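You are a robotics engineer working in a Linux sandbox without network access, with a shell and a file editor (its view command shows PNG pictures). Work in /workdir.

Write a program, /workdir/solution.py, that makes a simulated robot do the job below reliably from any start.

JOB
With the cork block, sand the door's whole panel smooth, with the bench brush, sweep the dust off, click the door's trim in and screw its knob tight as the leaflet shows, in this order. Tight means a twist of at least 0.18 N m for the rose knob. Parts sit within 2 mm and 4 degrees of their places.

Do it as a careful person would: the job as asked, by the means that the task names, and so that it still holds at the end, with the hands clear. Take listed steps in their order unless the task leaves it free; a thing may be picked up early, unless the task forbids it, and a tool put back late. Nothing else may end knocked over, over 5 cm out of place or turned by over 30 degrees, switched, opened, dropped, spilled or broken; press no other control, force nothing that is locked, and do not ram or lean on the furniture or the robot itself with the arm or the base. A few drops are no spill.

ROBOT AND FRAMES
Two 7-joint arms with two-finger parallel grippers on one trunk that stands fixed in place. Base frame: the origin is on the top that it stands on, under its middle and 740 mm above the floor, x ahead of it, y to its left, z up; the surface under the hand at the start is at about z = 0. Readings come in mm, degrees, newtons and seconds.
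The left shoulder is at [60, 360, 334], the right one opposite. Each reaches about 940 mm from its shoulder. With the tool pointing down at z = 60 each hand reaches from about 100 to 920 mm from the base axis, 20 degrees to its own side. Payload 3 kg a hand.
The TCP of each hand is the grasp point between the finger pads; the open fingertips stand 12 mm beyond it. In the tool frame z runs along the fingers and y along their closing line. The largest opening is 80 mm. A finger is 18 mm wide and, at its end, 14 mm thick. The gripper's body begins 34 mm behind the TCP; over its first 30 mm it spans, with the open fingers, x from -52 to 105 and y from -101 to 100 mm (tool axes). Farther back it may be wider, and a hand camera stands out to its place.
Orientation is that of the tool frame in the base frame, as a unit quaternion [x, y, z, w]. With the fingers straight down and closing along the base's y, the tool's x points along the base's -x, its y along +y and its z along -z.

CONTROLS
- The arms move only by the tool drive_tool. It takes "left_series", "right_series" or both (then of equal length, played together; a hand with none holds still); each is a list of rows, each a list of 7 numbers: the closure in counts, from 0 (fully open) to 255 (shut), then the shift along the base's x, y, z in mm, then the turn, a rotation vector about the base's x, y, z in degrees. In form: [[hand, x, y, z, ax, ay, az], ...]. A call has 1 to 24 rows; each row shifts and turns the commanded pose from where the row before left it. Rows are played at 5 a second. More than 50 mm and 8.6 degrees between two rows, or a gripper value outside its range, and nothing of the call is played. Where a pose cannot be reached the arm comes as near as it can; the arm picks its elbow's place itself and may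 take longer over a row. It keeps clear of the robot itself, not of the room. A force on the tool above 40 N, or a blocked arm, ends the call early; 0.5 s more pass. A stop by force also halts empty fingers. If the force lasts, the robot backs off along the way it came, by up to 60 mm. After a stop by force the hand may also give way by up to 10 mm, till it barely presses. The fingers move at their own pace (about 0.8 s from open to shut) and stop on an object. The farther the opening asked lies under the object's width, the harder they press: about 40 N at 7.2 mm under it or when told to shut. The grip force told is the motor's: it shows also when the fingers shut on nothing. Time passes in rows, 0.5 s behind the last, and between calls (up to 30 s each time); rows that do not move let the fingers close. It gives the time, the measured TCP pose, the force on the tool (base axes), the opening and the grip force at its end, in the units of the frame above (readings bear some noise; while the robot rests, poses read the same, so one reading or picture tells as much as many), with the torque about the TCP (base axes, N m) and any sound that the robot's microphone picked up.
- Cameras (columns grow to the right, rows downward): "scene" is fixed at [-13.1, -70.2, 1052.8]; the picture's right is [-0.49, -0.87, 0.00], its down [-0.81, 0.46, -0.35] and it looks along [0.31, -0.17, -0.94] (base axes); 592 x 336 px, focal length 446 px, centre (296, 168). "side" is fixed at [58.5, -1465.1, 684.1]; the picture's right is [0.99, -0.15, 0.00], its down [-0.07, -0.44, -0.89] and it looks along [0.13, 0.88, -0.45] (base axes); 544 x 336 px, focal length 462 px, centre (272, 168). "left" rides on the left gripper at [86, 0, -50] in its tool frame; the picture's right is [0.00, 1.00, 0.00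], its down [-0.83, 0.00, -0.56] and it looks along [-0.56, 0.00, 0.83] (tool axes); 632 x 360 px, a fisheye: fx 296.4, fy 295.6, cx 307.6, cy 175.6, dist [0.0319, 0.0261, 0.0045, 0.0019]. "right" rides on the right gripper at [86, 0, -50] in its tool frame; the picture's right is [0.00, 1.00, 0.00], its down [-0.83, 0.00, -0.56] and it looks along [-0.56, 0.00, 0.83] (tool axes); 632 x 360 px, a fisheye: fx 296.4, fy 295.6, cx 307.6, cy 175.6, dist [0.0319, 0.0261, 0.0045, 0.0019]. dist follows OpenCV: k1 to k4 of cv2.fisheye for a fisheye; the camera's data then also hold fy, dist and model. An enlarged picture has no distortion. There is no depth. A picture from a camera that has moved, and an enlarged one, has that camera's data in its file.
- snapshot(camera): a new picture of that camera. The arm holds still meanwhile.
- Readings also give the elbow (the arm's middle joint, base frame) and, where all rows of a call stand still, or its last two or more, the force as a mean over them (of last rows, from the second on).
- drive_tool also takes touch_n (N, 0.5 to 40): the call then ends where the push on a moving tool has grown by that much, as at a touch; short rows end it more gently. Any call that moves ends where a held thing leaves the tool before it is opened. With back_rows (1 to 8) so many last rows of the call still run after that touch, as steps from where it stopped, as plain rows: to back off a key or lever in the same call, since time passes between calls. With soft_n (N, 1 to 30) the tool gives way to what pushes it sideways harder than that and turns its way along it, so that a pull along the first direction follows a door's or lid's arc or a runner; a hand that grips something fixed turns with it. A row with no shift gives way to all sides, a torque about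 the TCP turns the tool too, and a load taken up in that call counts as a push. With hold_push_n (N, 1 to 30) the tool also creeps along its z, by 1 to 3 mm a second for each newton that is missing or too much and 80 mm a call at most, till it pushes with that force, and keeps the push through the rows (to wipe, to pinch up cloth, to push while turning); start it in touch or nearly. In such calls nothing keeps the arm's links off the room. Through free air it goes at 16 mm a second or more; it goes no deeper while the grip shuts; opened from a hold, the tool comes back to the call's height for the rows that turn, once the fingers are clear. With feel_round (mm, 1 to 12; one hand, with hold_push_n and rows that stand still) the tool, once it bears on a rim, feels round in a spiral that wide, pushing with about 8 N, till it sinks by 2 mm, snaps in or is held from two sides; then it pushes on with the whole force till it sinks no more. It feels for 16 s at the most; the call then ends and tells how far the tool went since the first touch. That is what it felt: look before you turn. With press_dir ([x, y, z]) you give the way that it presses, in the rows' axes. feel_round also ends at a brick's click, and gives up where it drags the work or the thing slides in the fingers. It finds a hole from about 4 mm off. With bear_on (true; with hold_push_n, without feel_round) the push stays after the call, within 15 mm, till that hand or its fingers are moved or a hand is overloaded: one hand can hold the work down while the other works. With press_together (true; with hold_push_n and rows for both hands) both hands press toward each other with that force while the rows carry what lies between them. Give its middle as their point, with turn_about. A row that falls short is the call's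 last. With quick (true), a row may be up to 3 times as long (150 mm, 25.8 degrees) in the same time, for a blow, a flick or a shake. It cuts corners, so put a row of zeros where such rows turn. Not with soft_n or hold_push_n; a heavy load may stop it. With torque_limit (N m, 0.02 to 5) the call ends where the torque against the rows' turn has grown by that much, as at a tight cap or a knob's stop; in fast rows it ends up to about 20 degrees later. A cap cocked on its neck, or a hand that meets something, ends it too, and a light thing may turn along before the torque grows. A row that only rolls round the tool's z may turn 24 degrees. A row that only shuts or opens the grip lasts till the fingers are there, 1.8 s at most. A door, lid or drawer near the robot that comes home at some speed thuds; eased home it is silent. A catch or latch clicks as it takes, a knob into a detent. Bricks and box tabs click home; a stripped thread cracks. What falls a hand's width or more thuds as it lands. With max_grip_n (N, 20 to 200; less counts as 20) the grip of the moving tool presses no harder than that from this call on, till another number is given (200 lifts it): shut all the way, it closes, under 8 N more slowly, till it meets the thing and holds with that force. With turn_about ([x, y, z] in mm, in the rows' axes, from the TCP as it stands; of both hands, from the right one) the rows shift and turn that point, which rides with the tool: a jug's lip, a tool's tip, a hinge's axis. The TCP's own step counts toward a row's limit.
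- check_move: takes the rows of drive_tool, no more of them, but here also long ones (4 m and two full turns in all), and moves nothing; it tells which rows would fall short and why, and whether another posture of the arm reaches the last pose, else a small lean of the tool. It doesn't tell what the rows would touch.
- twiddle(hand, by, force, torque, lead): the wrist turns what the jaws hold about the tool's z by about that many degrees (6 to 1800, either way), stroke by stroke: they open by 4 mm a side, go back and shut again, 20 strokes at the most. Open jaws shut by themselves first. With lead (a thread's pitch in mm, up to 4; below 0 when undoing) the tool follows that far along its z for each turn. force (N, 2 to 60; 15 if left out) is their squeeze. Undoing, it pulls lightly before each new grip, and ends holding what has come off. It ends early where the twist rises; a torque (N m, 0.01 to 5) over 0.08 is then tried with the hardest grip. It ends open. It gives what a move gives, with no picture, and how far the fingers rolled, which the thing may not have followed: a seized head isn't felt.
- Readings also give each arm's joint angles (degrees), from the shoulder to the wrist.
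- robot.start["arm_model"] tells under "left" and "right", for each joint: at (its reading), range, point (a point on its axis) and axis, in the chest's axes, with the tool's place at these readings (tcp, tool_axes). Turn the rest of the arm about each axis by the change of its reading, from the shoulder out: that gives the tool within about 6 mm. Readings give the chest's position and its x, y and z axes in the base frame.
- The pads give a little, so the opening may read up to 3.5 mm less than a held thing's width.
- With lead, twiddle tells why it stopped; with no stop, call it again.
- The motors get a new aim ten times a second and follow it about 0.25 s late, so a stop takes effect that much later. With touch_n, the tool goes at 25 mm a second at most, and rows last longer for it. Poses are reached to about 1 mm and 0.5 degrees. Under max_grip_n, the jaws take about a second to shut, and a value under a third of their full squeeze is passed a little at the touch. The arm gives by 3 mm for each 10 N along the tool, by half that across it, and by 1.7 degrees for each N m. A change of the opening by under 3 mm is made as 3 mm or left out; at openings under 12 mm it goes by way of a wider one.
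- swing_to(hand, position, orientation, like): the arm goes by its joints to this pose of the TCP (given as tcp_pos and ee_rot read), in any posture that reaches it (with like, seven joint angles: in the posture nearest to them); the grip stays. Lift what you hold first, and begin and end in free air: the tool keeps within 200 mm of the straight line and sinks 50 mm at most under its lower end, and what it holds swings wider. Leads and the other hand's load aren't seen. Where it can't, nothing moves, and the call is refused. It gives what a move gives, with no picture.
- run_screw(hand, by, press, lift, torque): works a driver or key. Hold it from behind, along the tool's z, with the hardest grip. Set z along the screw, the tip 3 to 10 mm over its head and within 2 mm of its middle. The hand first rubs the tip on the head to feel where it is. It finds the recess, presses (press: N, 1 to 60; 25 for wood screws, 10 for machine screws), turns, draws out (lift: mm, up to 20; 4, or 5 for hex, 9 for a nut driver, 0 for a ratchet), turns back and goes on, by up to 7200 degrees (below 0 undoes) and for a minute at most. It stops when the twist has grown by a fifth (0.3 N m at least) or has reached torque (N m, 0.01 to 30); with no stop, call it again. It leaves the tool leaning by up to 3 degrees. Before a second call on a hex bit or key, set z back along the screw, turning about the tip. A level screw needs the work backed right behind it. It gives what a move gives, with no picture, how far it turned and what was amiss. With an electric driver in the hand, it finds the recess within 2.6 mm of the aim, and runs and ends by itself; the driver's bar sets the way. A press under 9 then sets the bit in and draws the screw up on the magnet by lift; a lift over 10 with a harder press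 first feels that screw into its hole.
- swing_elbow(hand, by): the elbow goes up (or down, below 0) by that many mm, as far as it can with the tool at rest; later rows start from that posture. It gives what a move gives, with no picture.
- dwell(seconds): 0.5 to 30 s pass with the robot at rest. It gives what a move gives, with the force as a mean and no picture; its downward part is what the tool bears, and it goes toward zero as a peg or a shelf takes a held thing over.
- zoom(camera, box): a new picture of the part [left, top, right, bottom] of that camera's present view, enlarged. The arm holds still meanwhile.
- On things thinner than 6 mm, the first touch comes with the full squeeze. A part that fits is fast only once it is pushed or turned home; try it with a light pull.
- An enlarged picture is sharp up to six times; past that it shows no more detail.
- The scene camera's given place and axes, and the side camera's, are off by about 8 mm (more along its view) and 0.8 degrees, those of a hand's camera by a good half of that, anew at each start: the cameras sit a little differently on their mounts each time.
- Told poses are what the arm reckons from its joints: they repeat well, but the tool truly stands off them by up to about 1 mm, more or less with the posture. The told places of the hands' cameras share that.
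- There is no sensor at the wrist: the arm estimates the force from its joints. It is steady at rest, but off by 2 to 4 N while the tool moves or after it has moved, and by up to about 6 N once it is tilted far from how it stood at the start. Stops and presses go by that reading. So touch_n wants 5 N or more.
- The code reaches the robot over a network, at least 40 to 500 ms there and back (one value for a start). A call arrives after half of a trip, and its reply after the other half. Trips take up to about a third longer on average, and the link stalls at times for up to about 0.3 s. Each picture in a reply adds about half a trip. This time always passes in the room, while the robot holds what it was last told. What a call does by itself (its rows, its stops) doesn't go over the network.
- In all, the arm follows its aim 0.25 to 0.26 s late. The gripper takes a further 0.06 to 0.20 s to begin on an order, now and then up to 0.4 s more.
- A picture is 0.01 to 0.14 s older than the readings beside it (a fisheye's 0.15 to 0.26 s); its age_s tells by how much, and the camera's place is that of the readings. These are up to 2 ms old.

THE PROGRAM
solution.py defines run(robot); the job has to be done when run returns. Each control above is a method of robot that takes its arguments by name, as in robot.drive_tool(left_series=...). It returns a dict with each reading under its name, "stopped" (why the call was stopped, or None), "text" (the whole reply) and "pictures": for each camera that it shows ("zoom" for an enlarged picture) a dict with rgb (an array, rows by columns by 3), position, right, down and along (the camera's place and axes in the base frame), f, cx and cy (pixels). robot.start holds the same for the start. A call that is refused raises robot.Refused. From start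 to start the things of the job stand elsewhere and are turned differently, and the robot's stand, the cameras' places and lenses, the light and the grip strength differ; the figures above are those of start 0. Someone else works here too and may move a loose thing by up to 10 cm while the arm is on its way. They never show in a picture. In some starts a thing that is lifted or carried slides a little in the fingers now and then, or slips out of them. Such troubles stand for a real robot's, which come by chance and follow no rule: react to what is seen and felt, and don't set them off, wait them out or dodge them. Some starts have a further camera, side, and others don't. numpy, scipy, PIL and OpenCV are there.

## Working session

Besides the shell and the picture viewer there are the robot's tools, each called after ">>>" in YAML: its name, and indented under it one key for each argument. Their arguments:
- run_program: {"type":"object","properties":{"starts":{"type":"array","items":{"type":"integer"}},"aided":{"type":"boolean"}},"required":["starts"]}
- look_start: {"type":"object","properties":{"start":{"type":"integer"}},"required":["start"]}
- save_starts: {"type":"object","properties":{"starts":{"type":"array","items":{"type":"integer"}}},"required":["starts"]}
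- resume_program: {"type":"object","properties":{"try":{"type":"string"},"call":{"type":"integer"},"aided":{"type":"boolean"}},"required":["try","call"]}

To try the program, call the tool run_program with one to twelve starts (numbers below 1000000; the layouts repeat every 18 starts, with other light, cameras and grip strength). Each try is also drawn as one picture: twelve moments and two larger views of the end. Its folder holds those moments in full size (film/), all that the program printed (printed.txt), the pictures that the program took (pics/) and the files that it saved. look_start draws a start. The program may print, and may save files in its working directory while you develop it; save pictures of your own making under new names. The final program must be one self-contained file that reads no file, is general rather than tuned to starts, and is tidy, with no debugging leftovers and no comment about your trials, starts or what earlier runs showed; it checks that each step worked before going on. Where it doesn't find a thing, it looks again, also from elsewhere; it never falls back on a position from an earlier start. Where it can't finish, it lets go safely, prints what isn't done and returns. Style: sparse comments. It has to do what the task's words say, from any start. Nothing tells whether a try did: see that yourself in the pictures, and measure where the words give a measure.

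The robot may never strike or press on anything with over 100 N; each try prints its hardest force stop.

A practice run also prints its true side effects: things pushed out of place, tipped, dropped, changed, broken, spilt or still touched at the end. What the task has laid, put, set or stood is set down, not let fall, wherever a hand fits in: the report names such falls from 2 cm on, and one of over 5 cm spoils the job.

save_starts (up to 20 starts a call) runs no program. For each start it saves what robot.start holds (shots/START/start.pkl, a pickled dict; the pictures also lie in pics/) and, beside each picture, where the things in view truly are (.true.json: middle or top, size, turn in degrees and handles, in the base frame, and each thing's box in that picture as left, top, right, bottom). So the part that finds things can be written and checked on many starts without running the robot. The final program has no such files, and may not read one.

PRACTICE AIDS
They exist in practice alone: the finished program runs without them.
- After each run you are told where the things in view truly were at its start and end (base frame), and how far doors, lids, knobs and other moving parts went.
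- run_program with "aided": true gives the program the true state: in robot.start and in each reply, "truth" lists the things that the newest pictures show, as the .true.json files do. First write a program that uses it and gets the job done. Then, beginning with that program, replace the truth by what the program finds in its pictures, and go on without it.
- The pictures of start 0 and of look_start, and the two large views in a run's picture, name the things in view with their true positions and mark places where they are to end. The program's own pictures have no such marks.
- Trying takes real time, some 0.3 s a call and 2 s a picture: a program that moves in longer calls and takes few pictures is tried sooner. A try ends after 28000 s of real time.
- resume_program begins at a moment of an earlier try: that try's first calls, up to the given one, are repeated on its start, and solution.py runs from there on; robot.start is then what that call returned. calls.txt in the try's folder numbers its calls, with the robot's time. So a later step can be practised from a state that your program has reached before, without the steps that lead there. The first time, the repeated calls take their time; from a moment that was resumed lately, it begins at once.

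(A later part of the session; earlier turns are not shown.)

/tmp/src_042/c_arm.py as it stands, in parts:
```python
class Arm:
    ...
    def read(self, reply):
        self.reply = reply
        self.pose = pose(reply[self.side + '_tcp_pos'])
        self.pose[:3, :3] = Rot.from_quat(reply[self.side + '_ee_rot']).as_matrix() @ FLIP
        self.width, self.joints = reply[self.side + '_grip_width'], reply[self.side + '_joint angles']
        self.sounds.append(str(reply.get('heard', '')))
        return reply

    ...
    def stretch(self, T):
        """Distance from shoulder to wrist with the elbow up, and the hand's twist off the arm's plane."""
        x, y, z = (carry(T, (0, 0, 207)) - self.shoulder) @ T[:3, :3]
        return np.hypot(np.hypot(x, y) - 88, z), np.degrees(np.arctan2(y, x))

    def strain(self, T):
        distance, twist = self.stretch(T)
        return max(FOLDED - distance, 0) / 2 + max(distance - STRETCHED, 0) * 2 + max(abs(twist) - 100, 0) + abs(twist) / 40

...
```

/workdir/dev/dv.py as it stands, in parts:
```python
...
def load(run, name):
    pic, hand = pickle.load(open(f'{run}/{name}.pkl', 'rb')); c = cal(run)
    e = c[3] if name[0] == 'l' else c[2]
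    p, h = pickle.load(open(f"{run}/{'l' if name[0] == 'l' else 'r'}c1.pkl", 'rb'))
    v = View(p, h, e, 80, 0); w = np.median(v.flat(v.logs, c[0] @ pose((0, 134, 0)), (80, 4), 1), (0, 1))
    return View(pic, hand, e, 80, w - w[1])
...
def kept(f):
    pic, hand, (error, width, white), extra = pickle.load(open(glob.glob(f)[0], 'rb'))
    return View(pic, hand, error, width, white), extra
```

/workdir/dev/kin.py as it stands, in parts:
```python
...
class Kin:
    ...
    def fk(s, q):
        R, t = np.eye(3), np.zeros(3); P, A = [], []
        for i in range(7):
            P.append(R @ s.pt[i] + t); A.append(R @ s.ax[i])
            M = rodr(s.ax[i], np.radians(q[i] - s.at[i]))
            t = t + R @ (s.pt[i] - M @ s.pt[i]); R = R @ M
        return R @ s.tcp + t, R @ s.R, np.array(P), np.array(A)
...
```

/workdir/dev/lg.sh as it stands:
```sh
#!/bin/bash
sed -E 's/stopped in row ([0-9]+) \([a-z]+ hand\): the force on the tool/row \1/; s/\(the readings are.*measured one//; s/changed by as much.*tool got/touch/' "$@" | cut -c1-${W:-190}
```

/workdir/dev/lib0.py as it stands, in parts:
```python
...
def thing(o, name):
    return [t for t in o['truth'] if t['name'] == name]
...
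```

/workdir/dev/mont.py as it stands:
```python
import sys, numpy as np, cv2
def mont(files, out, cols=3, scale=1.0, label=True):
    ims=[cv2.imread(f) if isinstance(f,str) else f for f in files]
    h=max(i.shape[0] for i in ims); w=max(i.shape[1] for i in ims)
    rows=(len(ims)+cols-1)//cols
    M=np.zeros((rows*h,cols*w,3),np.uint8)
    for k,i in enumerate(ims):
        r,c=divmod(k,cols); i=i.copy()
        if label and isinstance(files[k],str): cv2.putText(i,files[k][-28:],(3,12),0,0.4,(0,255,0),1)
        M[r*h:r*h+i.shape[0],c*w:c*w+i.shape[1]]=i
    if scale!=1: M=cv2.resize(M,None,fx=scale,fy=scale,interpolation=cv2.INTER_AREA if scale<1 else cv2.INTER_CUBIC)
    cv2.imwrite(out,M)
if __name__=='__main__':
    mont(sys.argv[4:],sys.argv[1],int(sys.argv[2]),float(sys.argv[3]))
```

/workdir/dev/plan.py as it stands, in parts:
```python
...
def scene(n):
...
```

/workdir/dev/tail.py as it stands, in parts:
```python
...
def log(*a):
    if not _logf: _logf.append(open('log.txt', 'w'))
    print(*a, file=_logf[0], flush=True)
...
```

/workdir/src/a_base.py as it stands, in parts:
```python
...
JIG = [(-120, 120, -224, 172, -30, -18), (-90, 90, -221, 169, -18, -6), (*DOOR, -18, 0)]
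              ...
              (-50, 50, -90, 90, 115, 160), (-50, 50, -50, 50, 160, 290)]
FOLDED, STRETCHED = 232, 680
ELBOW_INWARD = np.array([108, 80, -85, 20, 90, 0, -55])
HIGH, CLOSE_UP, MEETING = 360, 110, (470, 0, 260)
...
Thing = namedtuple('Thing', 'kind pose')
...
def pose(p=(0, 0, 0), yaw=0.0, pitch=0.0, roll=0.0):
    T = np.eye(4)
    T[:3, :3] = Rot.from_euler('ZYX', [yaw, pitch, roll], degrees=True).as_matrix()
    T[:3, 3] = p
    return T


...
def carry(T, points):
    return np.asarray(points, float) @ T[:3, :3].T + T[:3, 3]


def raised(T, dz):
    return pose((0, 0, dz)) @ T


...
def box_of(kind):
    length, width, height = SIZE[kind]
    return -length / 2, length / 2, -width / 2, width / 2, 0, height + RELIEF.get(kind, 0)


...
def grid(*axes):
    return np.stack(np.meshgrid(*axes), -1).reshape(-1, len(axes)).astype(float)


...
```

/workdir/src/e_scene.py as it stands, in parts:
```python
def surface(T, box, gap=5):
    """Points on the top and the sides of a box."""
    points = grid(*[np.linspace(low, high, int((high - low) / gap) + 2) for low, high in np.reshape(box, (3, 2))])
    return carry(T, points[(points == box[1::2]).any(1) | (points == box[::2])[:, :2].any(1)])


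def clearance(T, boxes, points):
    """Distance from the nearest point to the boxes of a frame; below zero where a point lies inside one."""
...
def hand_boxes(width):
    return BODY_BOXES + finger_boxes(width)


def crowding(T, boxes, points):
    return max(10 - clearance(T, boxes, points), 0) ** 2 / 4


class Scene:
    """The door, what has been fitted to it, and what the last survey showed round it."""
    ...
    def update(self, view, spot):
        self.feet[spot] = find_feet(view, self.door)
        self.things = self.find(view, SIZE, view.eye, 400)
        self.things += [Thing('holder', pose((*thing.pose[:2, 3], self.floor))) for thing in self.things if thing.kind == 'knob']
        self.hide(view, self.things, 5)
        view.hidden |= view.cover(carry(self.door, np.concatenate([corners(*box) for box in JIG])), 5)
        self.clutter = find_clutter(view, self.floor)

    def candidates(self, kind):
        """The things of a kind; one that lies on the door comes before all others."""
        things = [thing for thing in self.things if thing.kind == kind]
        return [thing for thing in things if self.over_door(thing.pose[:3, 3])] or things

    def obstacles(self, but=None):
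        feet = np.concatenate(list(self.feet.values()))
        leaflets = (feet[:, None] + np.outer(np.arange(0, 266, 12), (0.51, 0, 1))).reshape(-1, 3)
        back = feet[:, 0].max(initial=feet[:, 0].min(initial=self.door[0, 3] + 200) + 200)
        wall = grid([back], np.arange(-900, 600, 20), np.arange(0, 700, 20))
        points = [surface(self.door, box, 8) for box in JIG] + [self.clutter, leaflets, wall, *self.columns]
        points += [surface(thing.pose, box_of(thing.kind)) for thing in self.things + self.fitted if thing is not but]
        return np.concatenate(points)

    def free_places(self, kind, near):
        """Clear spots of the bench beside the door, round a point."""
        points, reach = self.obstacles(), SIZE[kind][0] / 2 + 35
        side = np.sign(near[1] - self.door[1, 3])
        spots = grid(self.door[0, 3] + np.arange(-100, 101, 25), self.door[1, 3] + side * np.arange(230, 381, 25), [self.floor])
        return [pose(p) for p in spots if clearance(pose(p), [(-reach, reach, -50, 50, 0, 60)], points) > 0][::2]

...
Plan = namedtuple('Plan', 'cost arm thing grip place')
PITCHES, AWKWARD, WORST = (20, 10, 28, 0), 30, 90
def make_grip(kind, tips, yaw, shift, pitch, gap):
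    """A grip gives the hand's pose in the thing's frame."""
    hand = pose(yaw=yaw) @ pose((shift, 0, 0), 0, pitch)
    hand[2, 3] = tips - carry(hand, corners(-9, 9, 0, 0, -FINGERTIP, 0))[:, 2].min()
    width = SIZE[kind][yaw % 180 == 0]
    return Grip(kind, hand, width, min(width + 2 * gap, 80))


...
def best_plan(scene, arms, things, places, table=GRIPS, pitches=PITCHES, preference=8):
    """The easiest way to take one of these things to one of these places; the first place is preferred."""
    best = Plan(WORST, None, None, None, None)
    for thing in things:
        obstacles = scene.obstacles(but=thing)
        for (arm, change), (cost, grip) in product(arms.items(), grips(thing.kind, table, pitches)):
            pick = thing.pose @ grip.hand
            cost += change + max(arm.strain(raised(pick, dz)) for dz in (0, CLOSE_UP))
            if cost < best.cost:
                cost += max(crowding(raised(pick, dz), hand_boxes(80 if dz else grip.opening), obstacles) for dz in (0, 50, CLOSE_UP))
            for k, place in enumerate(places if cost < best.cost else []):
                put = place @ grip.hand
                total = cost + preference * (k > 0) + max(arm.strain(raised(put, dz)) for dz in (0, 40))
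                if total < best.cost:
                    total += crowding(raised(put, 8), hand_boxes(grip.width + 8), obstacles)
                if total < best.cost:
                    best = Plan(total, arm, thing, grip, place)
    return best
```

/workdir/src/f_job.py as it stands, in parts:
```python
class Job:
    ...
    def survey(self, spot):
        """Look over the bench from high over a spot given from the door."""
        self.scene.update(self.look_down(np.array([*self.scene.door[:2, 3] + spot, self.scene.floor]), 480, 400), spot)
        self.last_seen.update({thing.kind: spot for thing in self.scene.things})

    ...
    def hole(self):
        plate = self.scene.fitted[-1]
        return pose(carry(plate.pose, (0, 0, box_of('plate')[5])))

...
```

```bash
cd /workdir && grep STOP runs/049_start8/log.txt | sed -E 's/.*measured one//'; cat dev/kin.py | head -40; ls runs/049_start8/film | tr '\n' ' '
```

```text
 r t1011 p[ 529.9 -589.2  230.9] a[-60.   28.2   0.2] F[1 0 2] w79.4 q[ -8  18 -25 110  20  81  19]
 r t1024 p[ 534.5 -591.7  218.1] a[-57.7  27.3   5.2] F[ 1 -1  0] w79.4 q[-11  18 -22 111  23  77  15]
 r t1046 p[ 535.7 -594.8   66.6] a[-59.9  27.2   0.5] F[-1 -2  1] w49.5 q[-15  34 -16 111  25  63  13]
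 r t1052 p[ 535.1 -594.6   61.2] a[-60.1  27.    1. ] F[ 0 -2  1] w34.3 q[-16  35 -16 111  26  62  12]
import numpy as np, pickle
from scipy.spatial.transform import Rotation as Rot
def rodr(a, t):
    K = np.array([[0, -a[2], a[1]], [a[2], 0, -a[0]], [-a[1], a[0], 0]])
    return np.eye(3) + np.sin(t) * K + (1 - np.cos(t)) * K @ K
class Kin:
    def __init__(s, start, side):
        m = start['arm_model'][side]; c = np.array(start['chest position'])
        s.at = np.array(m['at']); s.range = np.array(m['range'])
        s.pt = np.array(m['point']) + c; s.ax = np.array(m['axis']); s.ax /= np.linalg.norm(s.ax, axis=1)[:, None]
        s.tcp = np.array(m['tcp']) + c; s.R = Rot.from_matrix(np.array(m['tool_axes']).T).as_matrix()
    def fk(s, q):
        R, t = np.eye(3), np.zeros(3); P, A = [], []
        for i in range(7):
            P.append(R @ s.pt[i] + t); A.append(R @ s.ax[i])
            M = rodr(s.ax[i], np.radians(q[i] - s.at[i]))
            t = t + R @ (s.pt[i] - M @ s.pt[i]); R = R @ M
        return R @ s.tcp + t, R @ s.R, np.array(P), np.array(A)
    def ik(s, p, R, q7, seed):
        q = np.array(seed, float); q[6] = q7
        for _ in range(60):
            x, M, P, A = s.fk(q)
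            e = np.r_[(p - x) / 300, Rot.from_matrix(R @ M.T).as_rotvec()]
            if np.abs(e).max() < 1e-4: return q
            J = np.r_[np.cross(A, x - P).T / 300, A.T][:, :6]
            d = np.linalg.solve(J.T @ J + 1e-4 * np.eye(6), J.T @ e)
            q[:6] += np.degrees(d * min(1, 0.3 / np.abs(d).max()))
        return None

def unit(v): return v / np.linalg.norm(v, axis=-1, keepdims=True)
def allik(k, p, R, q7):
    """analytic, nominal Franka"""
    S = k.pt[0]
    z = R[:, 2]
    t = np.radians(q7)
    u = -np.cos(t) * R[:, 0] + np.sin(t) * R[:, 1]
    W = p - 207.3 * z - 88 * u
    d = np.linalg.norm(W - S); a, b = np.hypot(316, 82.5), np.hypot(384, 82.5)
    c = (a * a + b * b - d * d) / (2 * a * b)
    if abs(c) > 1: return []
00_492s.png 01_521s.png 02_580s.png 03_612s.png 04_645s.png 05_717s.png 06_755s.png 07_839s.png 08_885s.png 09_935s.png 10_1039s.png 11_1057s.png 
```

View /workdir/runs/049_start8/film.png

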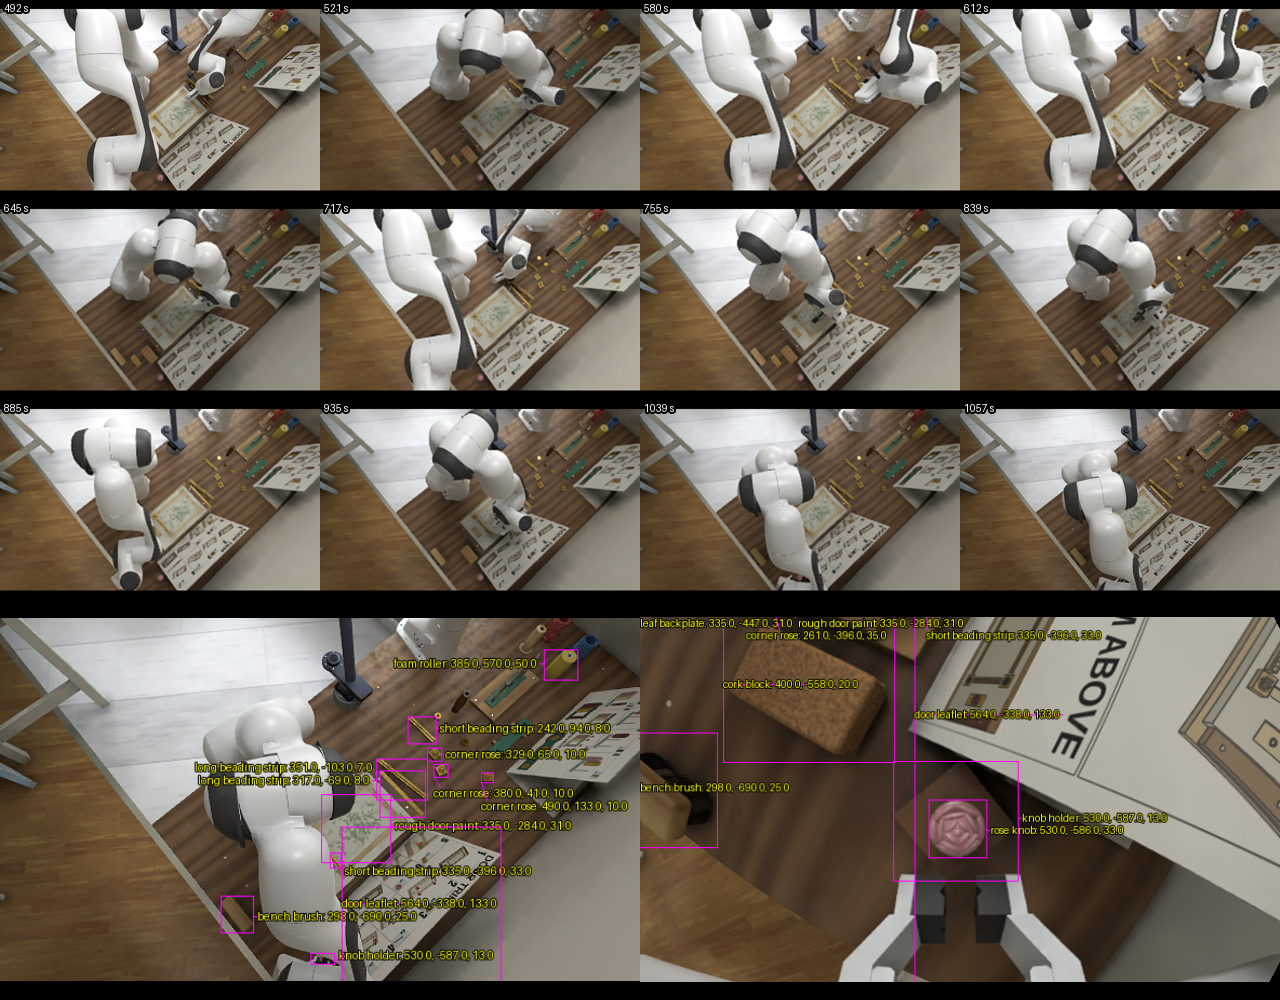

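```bash
cd /workdir && cat > /tmp/e2.py <<'E'
exec(open('/workdir/dev/dv.py').read())
from kin import *
start=pickle.load(open('shots/8/start.pkl','rb')); k=Kin(start,'right')
class R: start=start
job=Job(R()); arm=job.right
for q,T in (([-15,34,-16,111,25,63,13],pose((535.7,-594.8,66.6),-59.9,27.2)),([-8,18,-25,110,20,81,19],pose((529.9,-589.2,230.9),-60,28.2))):
    x,M,P,A=k.fk(q); print('tcp',x,'W',P[5],'axis6',A[5],'axis5',A[4],'elbow',P[3])
    d,tw=arm.stretch(T); F=T@pose(yaw=tw); print('twist',tw,'W in F',carry(inv(F),P[5]),'axis6',A[5]@F[:3,:3],'axis5',A[4]@F[:3,:3])
    for L in (pose((558,-343,0),0),pose((564,-338,0),2)):
        for c in ((38.5,-210,265),(96.5,-210,265),(38.5,-150,265)):
            p=carry(L,c); e=p-P[5]; print('  corner',p.round(),'in F',carry(inv(F),p).round(),'along6 %.0f'%(e@A[5]),'radial %.0f'%norm(e-(e@A[5])*A[5]),'in hand',carry(inv(T),p).round())
E
python3 /tmp/e2.py
```

```text
tcp [ 535.68 -593.45   69.61] W [ 526.75 -619.31  292.9 ] axis6 [0.74 0.66 0.11] axis5 [ 0.46 -0.39 -0.8 ] elbow [ 288.47 -444.78  551.72]
twist 29.700275823282823 W in F [-86.87  26.48 208.92] axis6 [0.29 0.96 0.  ] axis5 [ 0.85 -0.26 -0.45]
  corner [ 596. -553.  265.] in F [-47. 111. 174.] along6 93 radial 38 in hand [-96.  74. 174.]
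  corner [ 654. -553.  265.] in F [  1. 142. 187.] along6 136 radial 55 in hand [-70. 124. 187.]
  corner [ 596. -493.  265.] in F [-72. 160. 150.] along6 132 radial 64 in hand [-142.  104.  150.]
  corner [ 610. -547.  265.] in F [-39. 124. 174.] along6 107 radial 39 in hand [-95.  88. 174.]
  corner [ 668. -545.  265.] in F [  8. 156. 187.] along6 151 radial 58 in hand [-70. 139. 187.]
  corner [ 608. -487.  265.] in F [-65. 172. 150.] along6 145 radial 63 in hand [-142.  117.  150.]
tcp [ 525.74 -588.67  229.67] W [ 515.14 -625.2   451.39] axis6 [0.68 0.71 0.15] axis5 [ 0.64 -0.49 -0.59] elbow [ 222.42 -418.09  611.53]
twist 34.16767347969727 W in F [-86.14  21.27 205.56] axis6 [0.27 0.96 0.  ] axis5 [ 0.95 -0.27 -0.17]
  corner [ 596. -553.  265.] in F [31. 71. 31.] along6 79 radial 201 in hand [-14.  76.  31.]
  corner [ 654. -553.  265.] in F [80. 98. 45.] along6 119 radial 213 in hand [ 11. 126.  45.]
  corner [ 596. -493.  265.] in F [ 10. 121.   6.] along6 122 radial 210 in hand [-60. 106.   6.]
  corner [ 610. -547.  265.] in F [40. 82. 31.] along6 93 radial 203 in hand [-13.  91.  31.]
  corner [ 668. -545.  265.] in F [ 88. 111.  44.] along6 134 radial 216 in hand [ 11. 142.  44.]
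  corner [ 608. -487.  265.] in F [ 17. 132.   6.] along6 134 radial 211 in hand [-60. 119.   6.]
```

```bash
cd /workdir && cp -r src /tmp/src_049 && python3 - <<'E'
def sub(p,a,b,n=1):
    s=open(p).read(); assert s.count(a)==n,(p,a,s.count(a)); open(p,'w').write(s.replace(a,b))
def between(p,a,b,new):
    s=open(p).read(); i=s.index(a); j=s.index(b,i); open(p,'w').write(s[:i]+new+s[j:])
sub('src/a_base.py',"FOLDED, STRETCHED","FOREARM_BOXES = [(-145, -25, -50, 140, 150, 265)]\nFOLDED, STRETCHED")
sub('src/c_arm.py',"    def strain(self, T):",'''    def wrist(self, T):
        """The hand's frame turned into the arm's plane."""
        return T @ pose(yaw=self.stretch(T)[1])

    def strain(self, T):''')
p='src/e_scene.py'
between(p,"    def obstacles","    def free_places",'''    def backdrop(self):
        """Points on the leaflets and the wall."""
        feet = np.concatenate(list(self.feet.values()))
        leaflets = (feet[:, None] + np.outer(np.arange(0, 266, 12), (0.51, 0, 1))).reshape(-1, 3)
        back = feet[:, 0].max(initial=feet[:, 0].min(initial=self.door[0, 3] + 200) + 200)
        return np.r_[leaflets, grid([back], np.arange(-900, 600, 20), np.arange(0, 700, 20))]

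    def obstacles(self, but=None):
        points = [surface(self.door, box, 8) for box in JIG] + [self.clutter, self.backdrop(), *self.columns]
        points += [surface(thing.pose, box_of(thing.kind)) for thing in self.things + self.fitted if thing is not but]
        return np.concatenate(points)

''')
sub(p,"    best = Plan(WORST, None, None, None, None)\n","    best, backdrop = Plan(WORST, None, None, None, None), scene.backdrop()\n")
sub(p,"obstacles) for dz in (0, 50, CLOSE_UP))\n","obstacles) for dz in (0, 50, CLOSE_UP))\n                cost += max(crowding(arm.wrist(raised(pick, dz)), FOREARM_BOXES, backdrop) for dz in (0, 50))\n")
E
cat > /tmp/e3.py <<'E'
import sys,re
exec(open('/workdir/dev/dv.py').read())
def setup(run,n):
    st=pickle.load(open(f'{run}/state_{n:03d}.pkl','rb'))
    class R: start=pickle.load(open(f"shots/{int(run.split('start')[1])%18}/start.pkl",'rb'))
    job=Job(R()); sc=job.scene=Scene(st['scene']['door'],[job.left.shoulder,job.right.shoulder]); sc.__dict__.update(st['scene']); sc.fitted=[Thing(*t) for t in sc.fitted]; sc.things=[Thing(*t) for t in sc.things]
    return job,sc
if __name__=='__main__':
  for run in sorted(glob.glob('runs/03[89]_*')+glob.glob('runs/040_*')):
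    txt=open(run+'/log.txt').read(); out=[]
    ms=list(re.finditer(r'^plan (.*?) (left|right) cost (\d+) at \[(.*?)\] (\S+) grip \[(.*?)\] \[(.*?)\]',txt,re.M))
    for m in ms:
        n=re.search(r'== call (\d+)',txt[m.end():]); job,sc=setup(run,int(n.group(1)))
        arm=getattr(job,m.group(2)); T=pose(np.array(m.group(4).split(),float),float(m.group(5)))@pose(np.array(m.group(6).split(),float),*np.array(m.group(7).split(),float))
        b=sc.backdrop(); c=min(clearance(arm.wrist(raised(T,dz)),FOREARM_BOXES,b) for dz in (0,50))
        if c<12: out.append((m.group(1),m.group(2),m.group(3),T[:2,3].round().tolist(),m.group(7),round(c)))
    print(run,out)
E
python3 /tmp/e3.py; cat > /tmp/e4.py <<'E'
__name__='x'
exec(open('/tmp/e3.py').read())
job,sc=setup('runs/043_start8',571); v,_=kept(sorted(glob.glob('runs/043_start8/*survey.pkl'))[-1]); sc.update(v,(65,-310))
places=[job.hole()@pose(yaw=y) for y in range(0,360,15)]
arm=job.right; pts=sc.obstacles(but=sc.candidates('knob')[0]); b=sc.backdrop()
for pitch in (20,28,38,45):
  for yaw in (-30,-45,-60,-75,-90):
    P=sc.candidates('knob')[0].pose@make_grip('knob',29,yaw,0,pitch,9).hand
    print(pitch,yaw,'strain %.0f'%arm.strain(P),'hand',[round(clearance(raised(P,dz),hand_boxes(80 if dz else 49),pts)) for dz in (0,25,50,80,110)],'wrist',[round(clearance(arm.wrist(raised(P,dz)),FOREARM_BOXES,b)) for dz in (0,50)])
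E
python3 /tmp/e4.py
```

```text
runs/038_start19 []
runs/038_start20 [('knob', 'right', '1', [507.0, -576.0], '-30.  20.', 3)]
runs/039_start23 [('rose', 'left', '6', [583.0, 72.0], '-90.   0.', -12)]
runs/039_start24 []
runs/039_start25 []
runs/039_start26 [('knob', 'right', '2', [528.0, -581.0], '-60.  20.', 0)]
runs/040_start28 []
runs/040_start29 [('plate', 'right', '4', [504.0, -605.0], '-90.  20.', 11)]
runs/040_start30 []
runs/040_start31 []
runs/040_start32 []
runs/040_start33 []
runs/040_start34 [('plate', 'right', '27', [521.0, -656.0], '90. 10.', -2)]
runs/040_start36 []
20 -30 strain 0 hand [-11, -21, -22, -22, -20] wrist [-29, -8]
20 -45 strain 0 hand [0, -8, -17, -18, -7] wrist [-25, -2]
20 -60 strain 1 hand [-3, 4, -2, -8, 5] wrist [-17, 6]
20 -75 strain 1 hand [-8, 0, 10, 10, 12] wrist [-10, 12]
20 -90 strain 1 hand [-14, -6, 1, 12, 12] wrist [-3, 12]
28 -30 strain 0 hand [6, -4, -12, -21, -12] wrist [-47, -12]
28 -45 strain 0 hand [6, 8, 0, -9, -2] wrist [-38, -4]
28 -60 strain 1 hand [3, 9, 12, 9, 10] wrist [-24, 5]
28 -75 strain 1 hand [-5, 4, 12, 12, 12] wrist [-13, 12]
28 -90 strain 1 hand [-12, -2, 6, 12, 12] wrist [-1, 12]
38 -30 strain 0 hand [-3, -3, -7, -3, -7] wrist [-43, -3]
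38 -45 strain 0 hand [-19, -11, 4, 12, 4] wrist [-32, 8]
38 -60 strain 1 hand [-18, -10, 0, 12, 12] wrist [-11, 12]
38 -75 strain 1 hand [-1, 9, 12, 12, 12] wrist [4, 12]
38 -90 strain 1 hand [-6, 3, 9, 12, 12] wrist [12, 12]
45 -30 strain 0 hand [-16, -13, -13, -16, -13] wrist [-29, 0]
45 -45 strain 0 hand [-29, -33, -27, -6, 0] wrist [-17, 11]
45 -60 strain 1 hand [-34, -25, -17, -7, 12] wrist [-1, 12]
45 -75 strain 1 hand [-12, -3, 5, 12, 12] wrist [12, 12]
45 -90 strain 1 hand [-2, -3, -1, 10, 12] wrist [12, 12]
```

```bash
cd /workdir; ls; ls src dev; wc -l src/*; cat dev/build.sh; diff -r /tmp/src_049 src
```

```text
dev
pics
runs
shots
solution.py
src
start0
dev:
ba.npy
ba.py
build.sh
cl.sh
drop.py
dv.py
exp1.py
exp10.py
exp11.py
exp2.py
exp3.py
exp4.py
exp5.py
exp6.py
exp7.py
exp8.py
exp9.py
kin.py
lg.sh
lib0.py
m1.png
m2.png
meas.py
mont.py
plan.py
tail.py
tl.sh
vis.py

src:
a_base.py
b_view.py
c_arm.py
d_things.py
e_scene.py
f_job.py
  117 src/a_base.py
  168 src/b_view.py
  153 src/c_arm.py
  209 src/d_things.py
  165 src/e_scene.py
  539 src/f_job.py
 1351 total
#!/bin/bash
cd /workdir; cat src/[a-y]_*.py "$@" > solution.py; python3 -c "import ast;ast.parse(open('solution.py').read())"
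diff -r /tmp/src_049/a_base.py src/a_base.py
47a48
> FOREARM_BOXES = [(-145, -25, -50, 140, 150, 265)]
diff -r /tmp/src_049/c_arm.py src/c_arm.py
28a29,32
>     def wrist(self, T):
>         """The hand's frame turned into the arm's plane."""
>         return T @ pose(yaw=self.stretch(T)[1])
> 
diff -r /tmp/src_049/e_scene.py src/e_scene.py
77c77,78
<     def obstacles(self, but=None):
---
>     def backdrop(self):
>         """Points on the leaflets and the wall."""
81,82c82,85
<         wall = grid([back], np.arange(-900, 600, 20), np.arange(0, 700, 20))
<         points = [surface(self.door, box, 8) for box in JIG] + [self.clutter, leaflets, wall, *self.columns]
---
>         return np.r_[leaflets, grid([back], np.arange(-900, 600, 20), np.arange(0, 700, 20))]
> 
>     def obstacles(self, but=None):
>         points = [surface(self.door, box, 8) for box in JIG] + [self.clutter, self.backdrop(), *self.columns]
146c149
<     best = Plan(WORST, None, None, None, None)
---
>     best, backdrop = Plan(WORST, None, None, None, None), scene.backdrop()
153a157
>                 cost += max(crowding(arm.wrist(raised(pick, dz)), FOREARM_BOXES, backdrop) for dz in (0, 50))
```

```bash
cd /workdir; cat src/a_base.py src/b_view.py
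```

```text
"""Sand and sweep the door's panel, click its trim in and screw its knob on.

Poses are 4x4 matrices in the base frame (mm, degrees). A hand's frame has its origin at the TCP,
z up out of the wrist, y along the closing line and x pointing away from the hand's camera.
"""
from collections import namedtuple
from contextlib import suppress
from functools import partial
from itertools import product

import cv2
import numpy as np
from numpy.linalg import inv, norm
from scipy.ndimage import gaussian_filter1d, map_coordinates
from scipy.optimize import least_squares
from scipy.signal import detrend
from scipy.spatial.transform import Rotation as Rot

# Length, width and height of each kind of thing; its frame lies in the middle of its underside.
SIZE = {'rose': (30, 30, 12), 'long strip': (184, 14, 12), 'short strip': (108, 14, 12), 'plate': (66, 28, 10),
        'cork block': (96, 54, 40), 'brush': (104, 36, 50), 'knob': (31, 31, 50), 'holder': (56, 56, 26)}
TRIM = ('rose', 'long strip', 'short strip', 'plate')
TOOLS = ('cork block', 'brush')
RELIEF = {'rose': 8, 'long strip': 4, 'short strip': 4, 'plate': 1}
# Outlines from above, made of rectangles, of the things that look different once they are tipped over.
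OUTLINES = {'rose': [[(-15, 15, -15, 15)], [(-9, 3, -15, 15), (2, 6, -11, 11), (5, 9, -7, 7)]],
            'plate': [[(-33, 33, -14, 14)], [(-33, 33, -5.5, 5.5)]],
            'cork block': [[(-48, 48, -27, 27)], [(-48, 48, -20, 20)]],
            'brush': [[(-52, 52, -18, 18)], [(-52, 52, -25, 25)]]}
# The share of a tool's side that its paper or bristles take up.
SOLE = {'cork block': 0.38, 'brush': 0.6}
# The knob's radius at several heights, and the tilts at which it can rest: on its stud, its side, its edge and its top.
KNOB_PROFILE = ((17, 8.6), (30, 15), (40.5, 15.3), (45.5, 14), (50, 8.8))
LEANING, LYING, ON_EDGE, ON_TOP = 68, 90, 137, 180
HEAD_RADIUS, HEAD_HEIGHT, STUD_LENGTH, TWIST = 15.5, 39, 18, 0.3
# The door's frame lies on the middle of its panel; the knob's end is towards -y.
DOOR, PANEL, HOLE = (-105, 105, -196, 144), (52.5, 90), (0, -163)
JIG = [(-120, 120, -224, 172, -30, -18), (-90, 90, -221, 169, -18, -6), (*DOOR, -18, 0)]
DOOR_HEIGHT, POCKET_DEPTH, PLAY = 30, 5, 1.25
POCKETS = ([('rose', x, y, 0) for y in (-112, 112) for x in (-74, 74)]
           + [('long strip', x, 0, -90) for x in (-74, 74)]
           + [('short strip', 0, y, 0) for y in (-112, 112)] + [('plate', *HOLE, 0)])
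FLIP = np.diag([-1.0, 1.0, -1.0])
MOUNT = np.array([[0, 0.8275, 0.5614, -86], [1, 0, 0, 0], [0, 0.5614, -0.8275, 50], [0, 0, 0, 1]])
FINGERTIP = 12
BODY_BOXES = [(-20, 20, -103, 103, 34, 125), (20, 54, -18, 18, 46, 88), (-108, -20, -15, 15, 50, 100),
              (-50, 50, -90, 90, 115, 160), (-50, 50, -50, 50, 160, 290)]
FOREARM_BOXES = [(-145, -25, -50, 140, 150, 265)]
FOLDED, STRETCHED = 232, 680
ELBOW_INWARD = np.array([108, 80, -85, 20, 90, 0, -55])
HIGH, CLOSE_UP, MEETING = 360, 110, (470, 0, 260)
# Where the bench is looked at, from the door: on its right, on its left, over it, and then elsewhere.
SPOTS = [(65, -310), (65, 320), (65, 0), (-10, 250), (130, 360), (-10, -360), (130, -260)]

Thing = namedtuple('Thing', 'kind pose')


class Failed(Exception):
    """A step could not be done."""


def pose(p=(0, 0, 0), yaw=0.0, pitch=0.0, roll=0.0):
    T = np.eye(4)
    T[:3, :3] = Rot.from_euler('ZYX', [yaw, pitch, roll], degrees=True).as_matrix()
    T[:3, 3] = p
    return T


def nudge(v):
    return pose(v[:3], *v[3:6])


def angles(T):
    return Rot.from_matrix(T[:3, :3]).as_euler('ZYX', degrees=True)


def carry(T, points):
    return np.asarray(points, float) @ T[:3, :3].T + T[:3, 3]


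def raised(T, dz):
    return pose((0, 0, dz)) @ T


def wrap(angle, period=360):
    return (angle + period / 2) % period - period / 2


def apart(A, B):
    return norm(A[:2, 3] - B[:2, 3])


def corners(x0, x1, y0, y1, z0, z1):
    return np.array(list(product((x0, x1), (y0, y1), (z0, z1))), float)


def seat(pocket):
    """Frame of a pocket's mouth in the door's frame."""
    return pose((pocket[1], pocket[2], 0), pocket[3])


def box_of(kind):
    length, width, height = SIZE[kind]
    return -length / 2, length / 2, -width / 2, width / 2, 0, height + RELIEF.get(kind, 0)


def block(size):
    return corners(-size[0] / 2, size[0] / 2, -size[1] / 2, size[1] / 2, 0, size[2])


def grid(*axes):
    return np.stack(np.meshgrid(*axes), -1).reshape(-1, len(axes)).astype(float)


def finger_boxes(width):
    return [(-x, x, *sorted((side * (width / 2 + near), side * (width / 2 + far))), low, high) for side in (-1, 1)
            for x, near, far, low, high in ((9, 0, 14, -FINGERTIP, 8), (11, 2, 20, 8, 16), (11, 7, 26, 16, 35))]


class View:
    """A picture from a hand's camera, with the mounting error of that camera taken out."""

    def __init__(self, picture, hand, error, width, white):
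        self.picture, self.rgb, self.hand = picture, picture['rgb'], hand.copy()
        axes = np.stack([picture[k] for k in ('right', 'down', 'along')], 1)
        self.hand[:3, :3] = Rot.from_matrix(axes @ MOUNT[:3, :3].T).as_matrix()
        self.frame = self.hand @ MOUNT @ nudge(error)
        self.eye = self.frame[:3, 3]
        self.blue = self.rgb[..., 2].astype(np.float32)
        self.logs = np.log(cv2.GaussianBlur(self.rgb.astype(np.float32), (0, 0), 1) + 4) - np.float32(white)
        red, self.light, blue = np.moveaxis(self.logs, -1, 0)
        # Bench and door have no yellowness; gold has much of it and the pink knob less than none.
        self.yellow, self.warm = 2 * self.light - red - blue, red - blue
        self.gold = np.clip(self.yellow, 0, 0.5) * 2 * (red > self.light)
        self.hidden = np.zeros(self.blue.shape, bool)
        for box in finger_boxes(width) + [(-20, 20, -103, 103, 34, 50)]:
            self.hidden |= self.cover(carry(self.hand, corners(*box)), 6)

    def project(self, points):
        c = self.picture
        x, y, z = np.moveaxis(carry(inv(self.frame), points), -1, 0)
        if 'dist' in c:
            r = np.hypot(x, y) + 1e-9
            t = np.arctan2(r, z)
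            scale = t * np.polyval([*c['dist'][::-1], 1], t * t) / r
        else:
            scale = 1 / np.maximum(z, 1e-3)
        return np.stack([c['cx'] + c['f'] * scale * x, c['cy'] + c.get('fy', c['f']) * scale * y], -1)

    def ground(self, uv, z):
        """Where the rays through pixels of an enlarged picture meet the height z."""
        c = self.picture
        rays = np.c_[(np.reshape(uv, (-1, 2)) - (c['cx'], c['cy'])) / c['f'], np.ones(np.size(uv) // 2)] @ self.frame[:3, :3].T
        return self.eye + rays * ((z - self.eye[2]) / rays[:, 2:])

    def cover(self, points, grow=0):
        """The pixels that the hull of these points covers."""
        hull = cv2.convexHull(np.clip(self.project(points), -1e4, 1e4).round().astype(np.int32))
        mask = cv2.fillConvexPoly(np.zeros(self.blue.shape, np.uint8), hull, 1)
        return (cv2.polylines(mask, [hull], True, 1, 2 * grow) if grow else mask) > 0

    def inside(self, uv, margin=0):
        return ((uv > margin) & (uv < np.array(self.rgb.shape[1::-1]) - 1 - margin)).all(-1)

    def flat(self, image, frame, half, step):
        """The image laid onto the xy plane of a frame; rows run along y and columns along x."""
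        x, y = np.meshgrid(*[np.arange(-round(h / step), round(h / step) + 1) * step for h in half])
        uv = self.project(carry(frame, np.stack([x, y, 0 * x], -1))).astype(np.float32)
        return cv2.remap(image, uv[..., 0], uv[..., 1], cv2.INTER_LINEAR)

    def edges(self, image, lines, reach):
        """Where the image rises most steeply across each model line, within reach mm of it."""
        points, tangents, outward = lines
        uv = self.project(points)
        along = self.project(points + tangents) - uv
        along /= norm(along, axis=1)[:, None]
        across = along[:, ::-1] * [-1, 1]
        across *= np.sign(((self.project(points + outward) - uv) * across).sum(1))[:, None]
        per_mm = self.picture['f'] / norm(points - self.eye, axis=1)
        span = np.maximum(reach * per_mm, 4)
        offsets = np.linspace(-1, 1, 61) * span[:, None]
        at = (uv[:, None, None] + offsets[..., None, None] * across[:, None, None]
              + np.arange(-3, 4)[:, None] * along[:, None, None])
        profile = map_coordinates(image, [at[..., 1], at[..., 0]], order=1).mean(2)
        slope = gaussian_filter1d(profile, 2, axis=1, order=1)
        peak = np.clip((slope * np.hamming(121)[30:91]).argmax(1), 1, 59)
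        before, top, after = (slope[np.arange(len(peak)), peak + k] for k in (-1, 0, 1))
        shift = np.clip(0.5 * (before - after) / np.minimum(before - 2 * top + after, -1e-9), -1, 1)
        found = uv + across * ((peak + shift - 30) * span / 30)[:, None]
        free = self.inside(uv, span[:, None] + 4) & (map_coordinates(self.hidden, (uv.T[::-1] + found.T[::-1]) / 2, order=0) == 0)
        good = free & (peak > 2) & (peak < 58) & (top > 0.25 * np.percentile(top * free, 90))
        return found, across / per_mm[:, None], good, free

    def misfit(self, points, seen):
        found, across, good, _ = seen
        return ((self.project(points) - found) * across).sum(1) * good


def place_lines(T, lines):
    return carry(T, lines[0]), lines[1] @ T[:3, :3].T, lines[2] @ T[:3, :3].T


def side_lines(x0, x1, y0, y1, sign, gap):
    """Points along a rectangle with its tangents and normals."""
    rows = []
    for a, b in (((x0, y0), (x1, y0)), ((x1, y0), (x1, y1)), ((x1, y1), (x0, y1)), ((x0, y1), (x0, y0))):
        a, b = np.array([*a, 0.0]), np.array([*b, 0.0])
        length = norm(b - a)
        t = (b - a) / length
        rows += [(a + s * t, t, sign * np.cross(t, (0, 0, 1))) for s in np.linspace(2.5, length - 2.5, int(length / gap) + 3)]
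    return tuple(np.array(rows).transpose(1, 0, 2))


def pocket_lines(pocket, gap):
    length, width = (np.array(SIZE[pocket[0]][:2]) + PLAY) / 2
    return place_lines(seat(pocket), side_lines(-length, length, -width, width, 1, gap))


def join(all_lines):
    return tuple(np.concatenate(column) for column in zip(*all_lines))


def match(view, image, template, frame, half, step, yaws, method=cv2.TM_CCOEFF_NORMED):
    """Best score and pose of a template on the xy plane of a frame."""
    flat = view.flat(image, frame, (half, half), step)
    middle = (len(flat) - 1) / 2
    best = (-np.inf, None)
    for yaw in yaws:
        turned = cv2.warpAffine(flat, cv2.getRotationMatrix2D((middle, middle), yaw, 1), flat.shape[::-1])
        _, score, _, at = cv2.minMaxLoc(cv2.matchTemplate(turned, template, method))
        if score > best[0]:
            x, y = (np.array(at) + (np.array(template.shape[::-1]) - 1) / 2 - middle) * step
            best = (score, frame @ pose(yaw=yaw) @ pose((x, y, 0)))
    return best


def door_template(step):
    x, y = np.meshgrid(np.arange(-120, 121, step), np.arange(-210, 211, step))
    template = ((x > DOOR[0]) & (x < DOOR[1]) & (y > DOOR[2]) & (y < DOOR[3])).astype(np.float32)
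    for pocket in POCKETS:
        local = carry(inv(seat(pocket)), np.stack([x, y, 0 * x], -1))
        template[(abs(local[..., :2]) < np.array(SIZE[pocket[0]][:2]) / 2).all(-1)] = 0.3
    return template


def fit_pose(view, stages, lines_at, start, sigma):
    """Move a model until its lines lie on the edges of each (image, reach); gives its pose and the edges that agree."""
    v = np.zeros(6)
    for image, reach in stages:
        lines = lines_at(carry(inv(start @ nudge(v)), view.eye))
        seen = view.edges(image, place_lines(start @ nudge(v), lines), reach)

        def residuals(v):
            off = view.misfit(carry(start @ nudge(v), lines[0]), seen) * 5 / reach
            return np.r_[np.sign(off) * np.sqrt(np.log1p(off ** 2)), 2 * v / sigma]
        v = least_squares(residuals, v, x_scale=np.minimum(sigma, 1), max_nfev=20).x
    found, across, good, free = seen
    return start @ nudge(v), (found, across, good & (abs(residuals(v)[:-6]) < 1.15), free)


def agreement(seen):
    return seen[2].sum() / max(seen[3].sum(), 8)


def calibrate(views, door, firmness):
    """The door's pose and the camera's mounting error, from several views of the empty pockets."""
    lines = join([pocket_lines(pocket, 12) for pocket in POCKETS])
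    sights = []
    for view in views:
        _, rough = match(view, view.blue, door_template(2), door, 250, 2, (-3, -1, 1, 3))
        _, seen = fit_pose(view, product([view.blue], (7, 5, 3, 2, 1.2)), lambda _: lines, rough, (30, 30, 30, 5, 3, 3))
        if agreement(seen) > 0.6:
            sights.append((view, seen))
    if len(sights) < 3:
        raise Failed('the door could not be measured')

    def residuals(v):
        points = carry(door @ nudge(v[6:12]), lines[0])
        out = [v[:6] * 0.01, v[6:12] * np.maximum(firmness, (0, 0, 3, 0, 3, 3)), v[12:] * np.tile([1, 1, 1, 8, 8, 8], len(sights))]
        for (view, seen), sag in zip(sights, v[12:].reshape(-1, 6)):
            view.frame = view.hand @ MOUNT @ nudge(v[:6]) @ nudge(sag)
            out.append(view.misfit(points, seen))
        return np.concatenate(out)
    v = least_squares(residuals, np.zeros(12 + 6 * len(sights)), max_nfev=20).x
    return door @ nudge(v[6:12]), v[:6]
```

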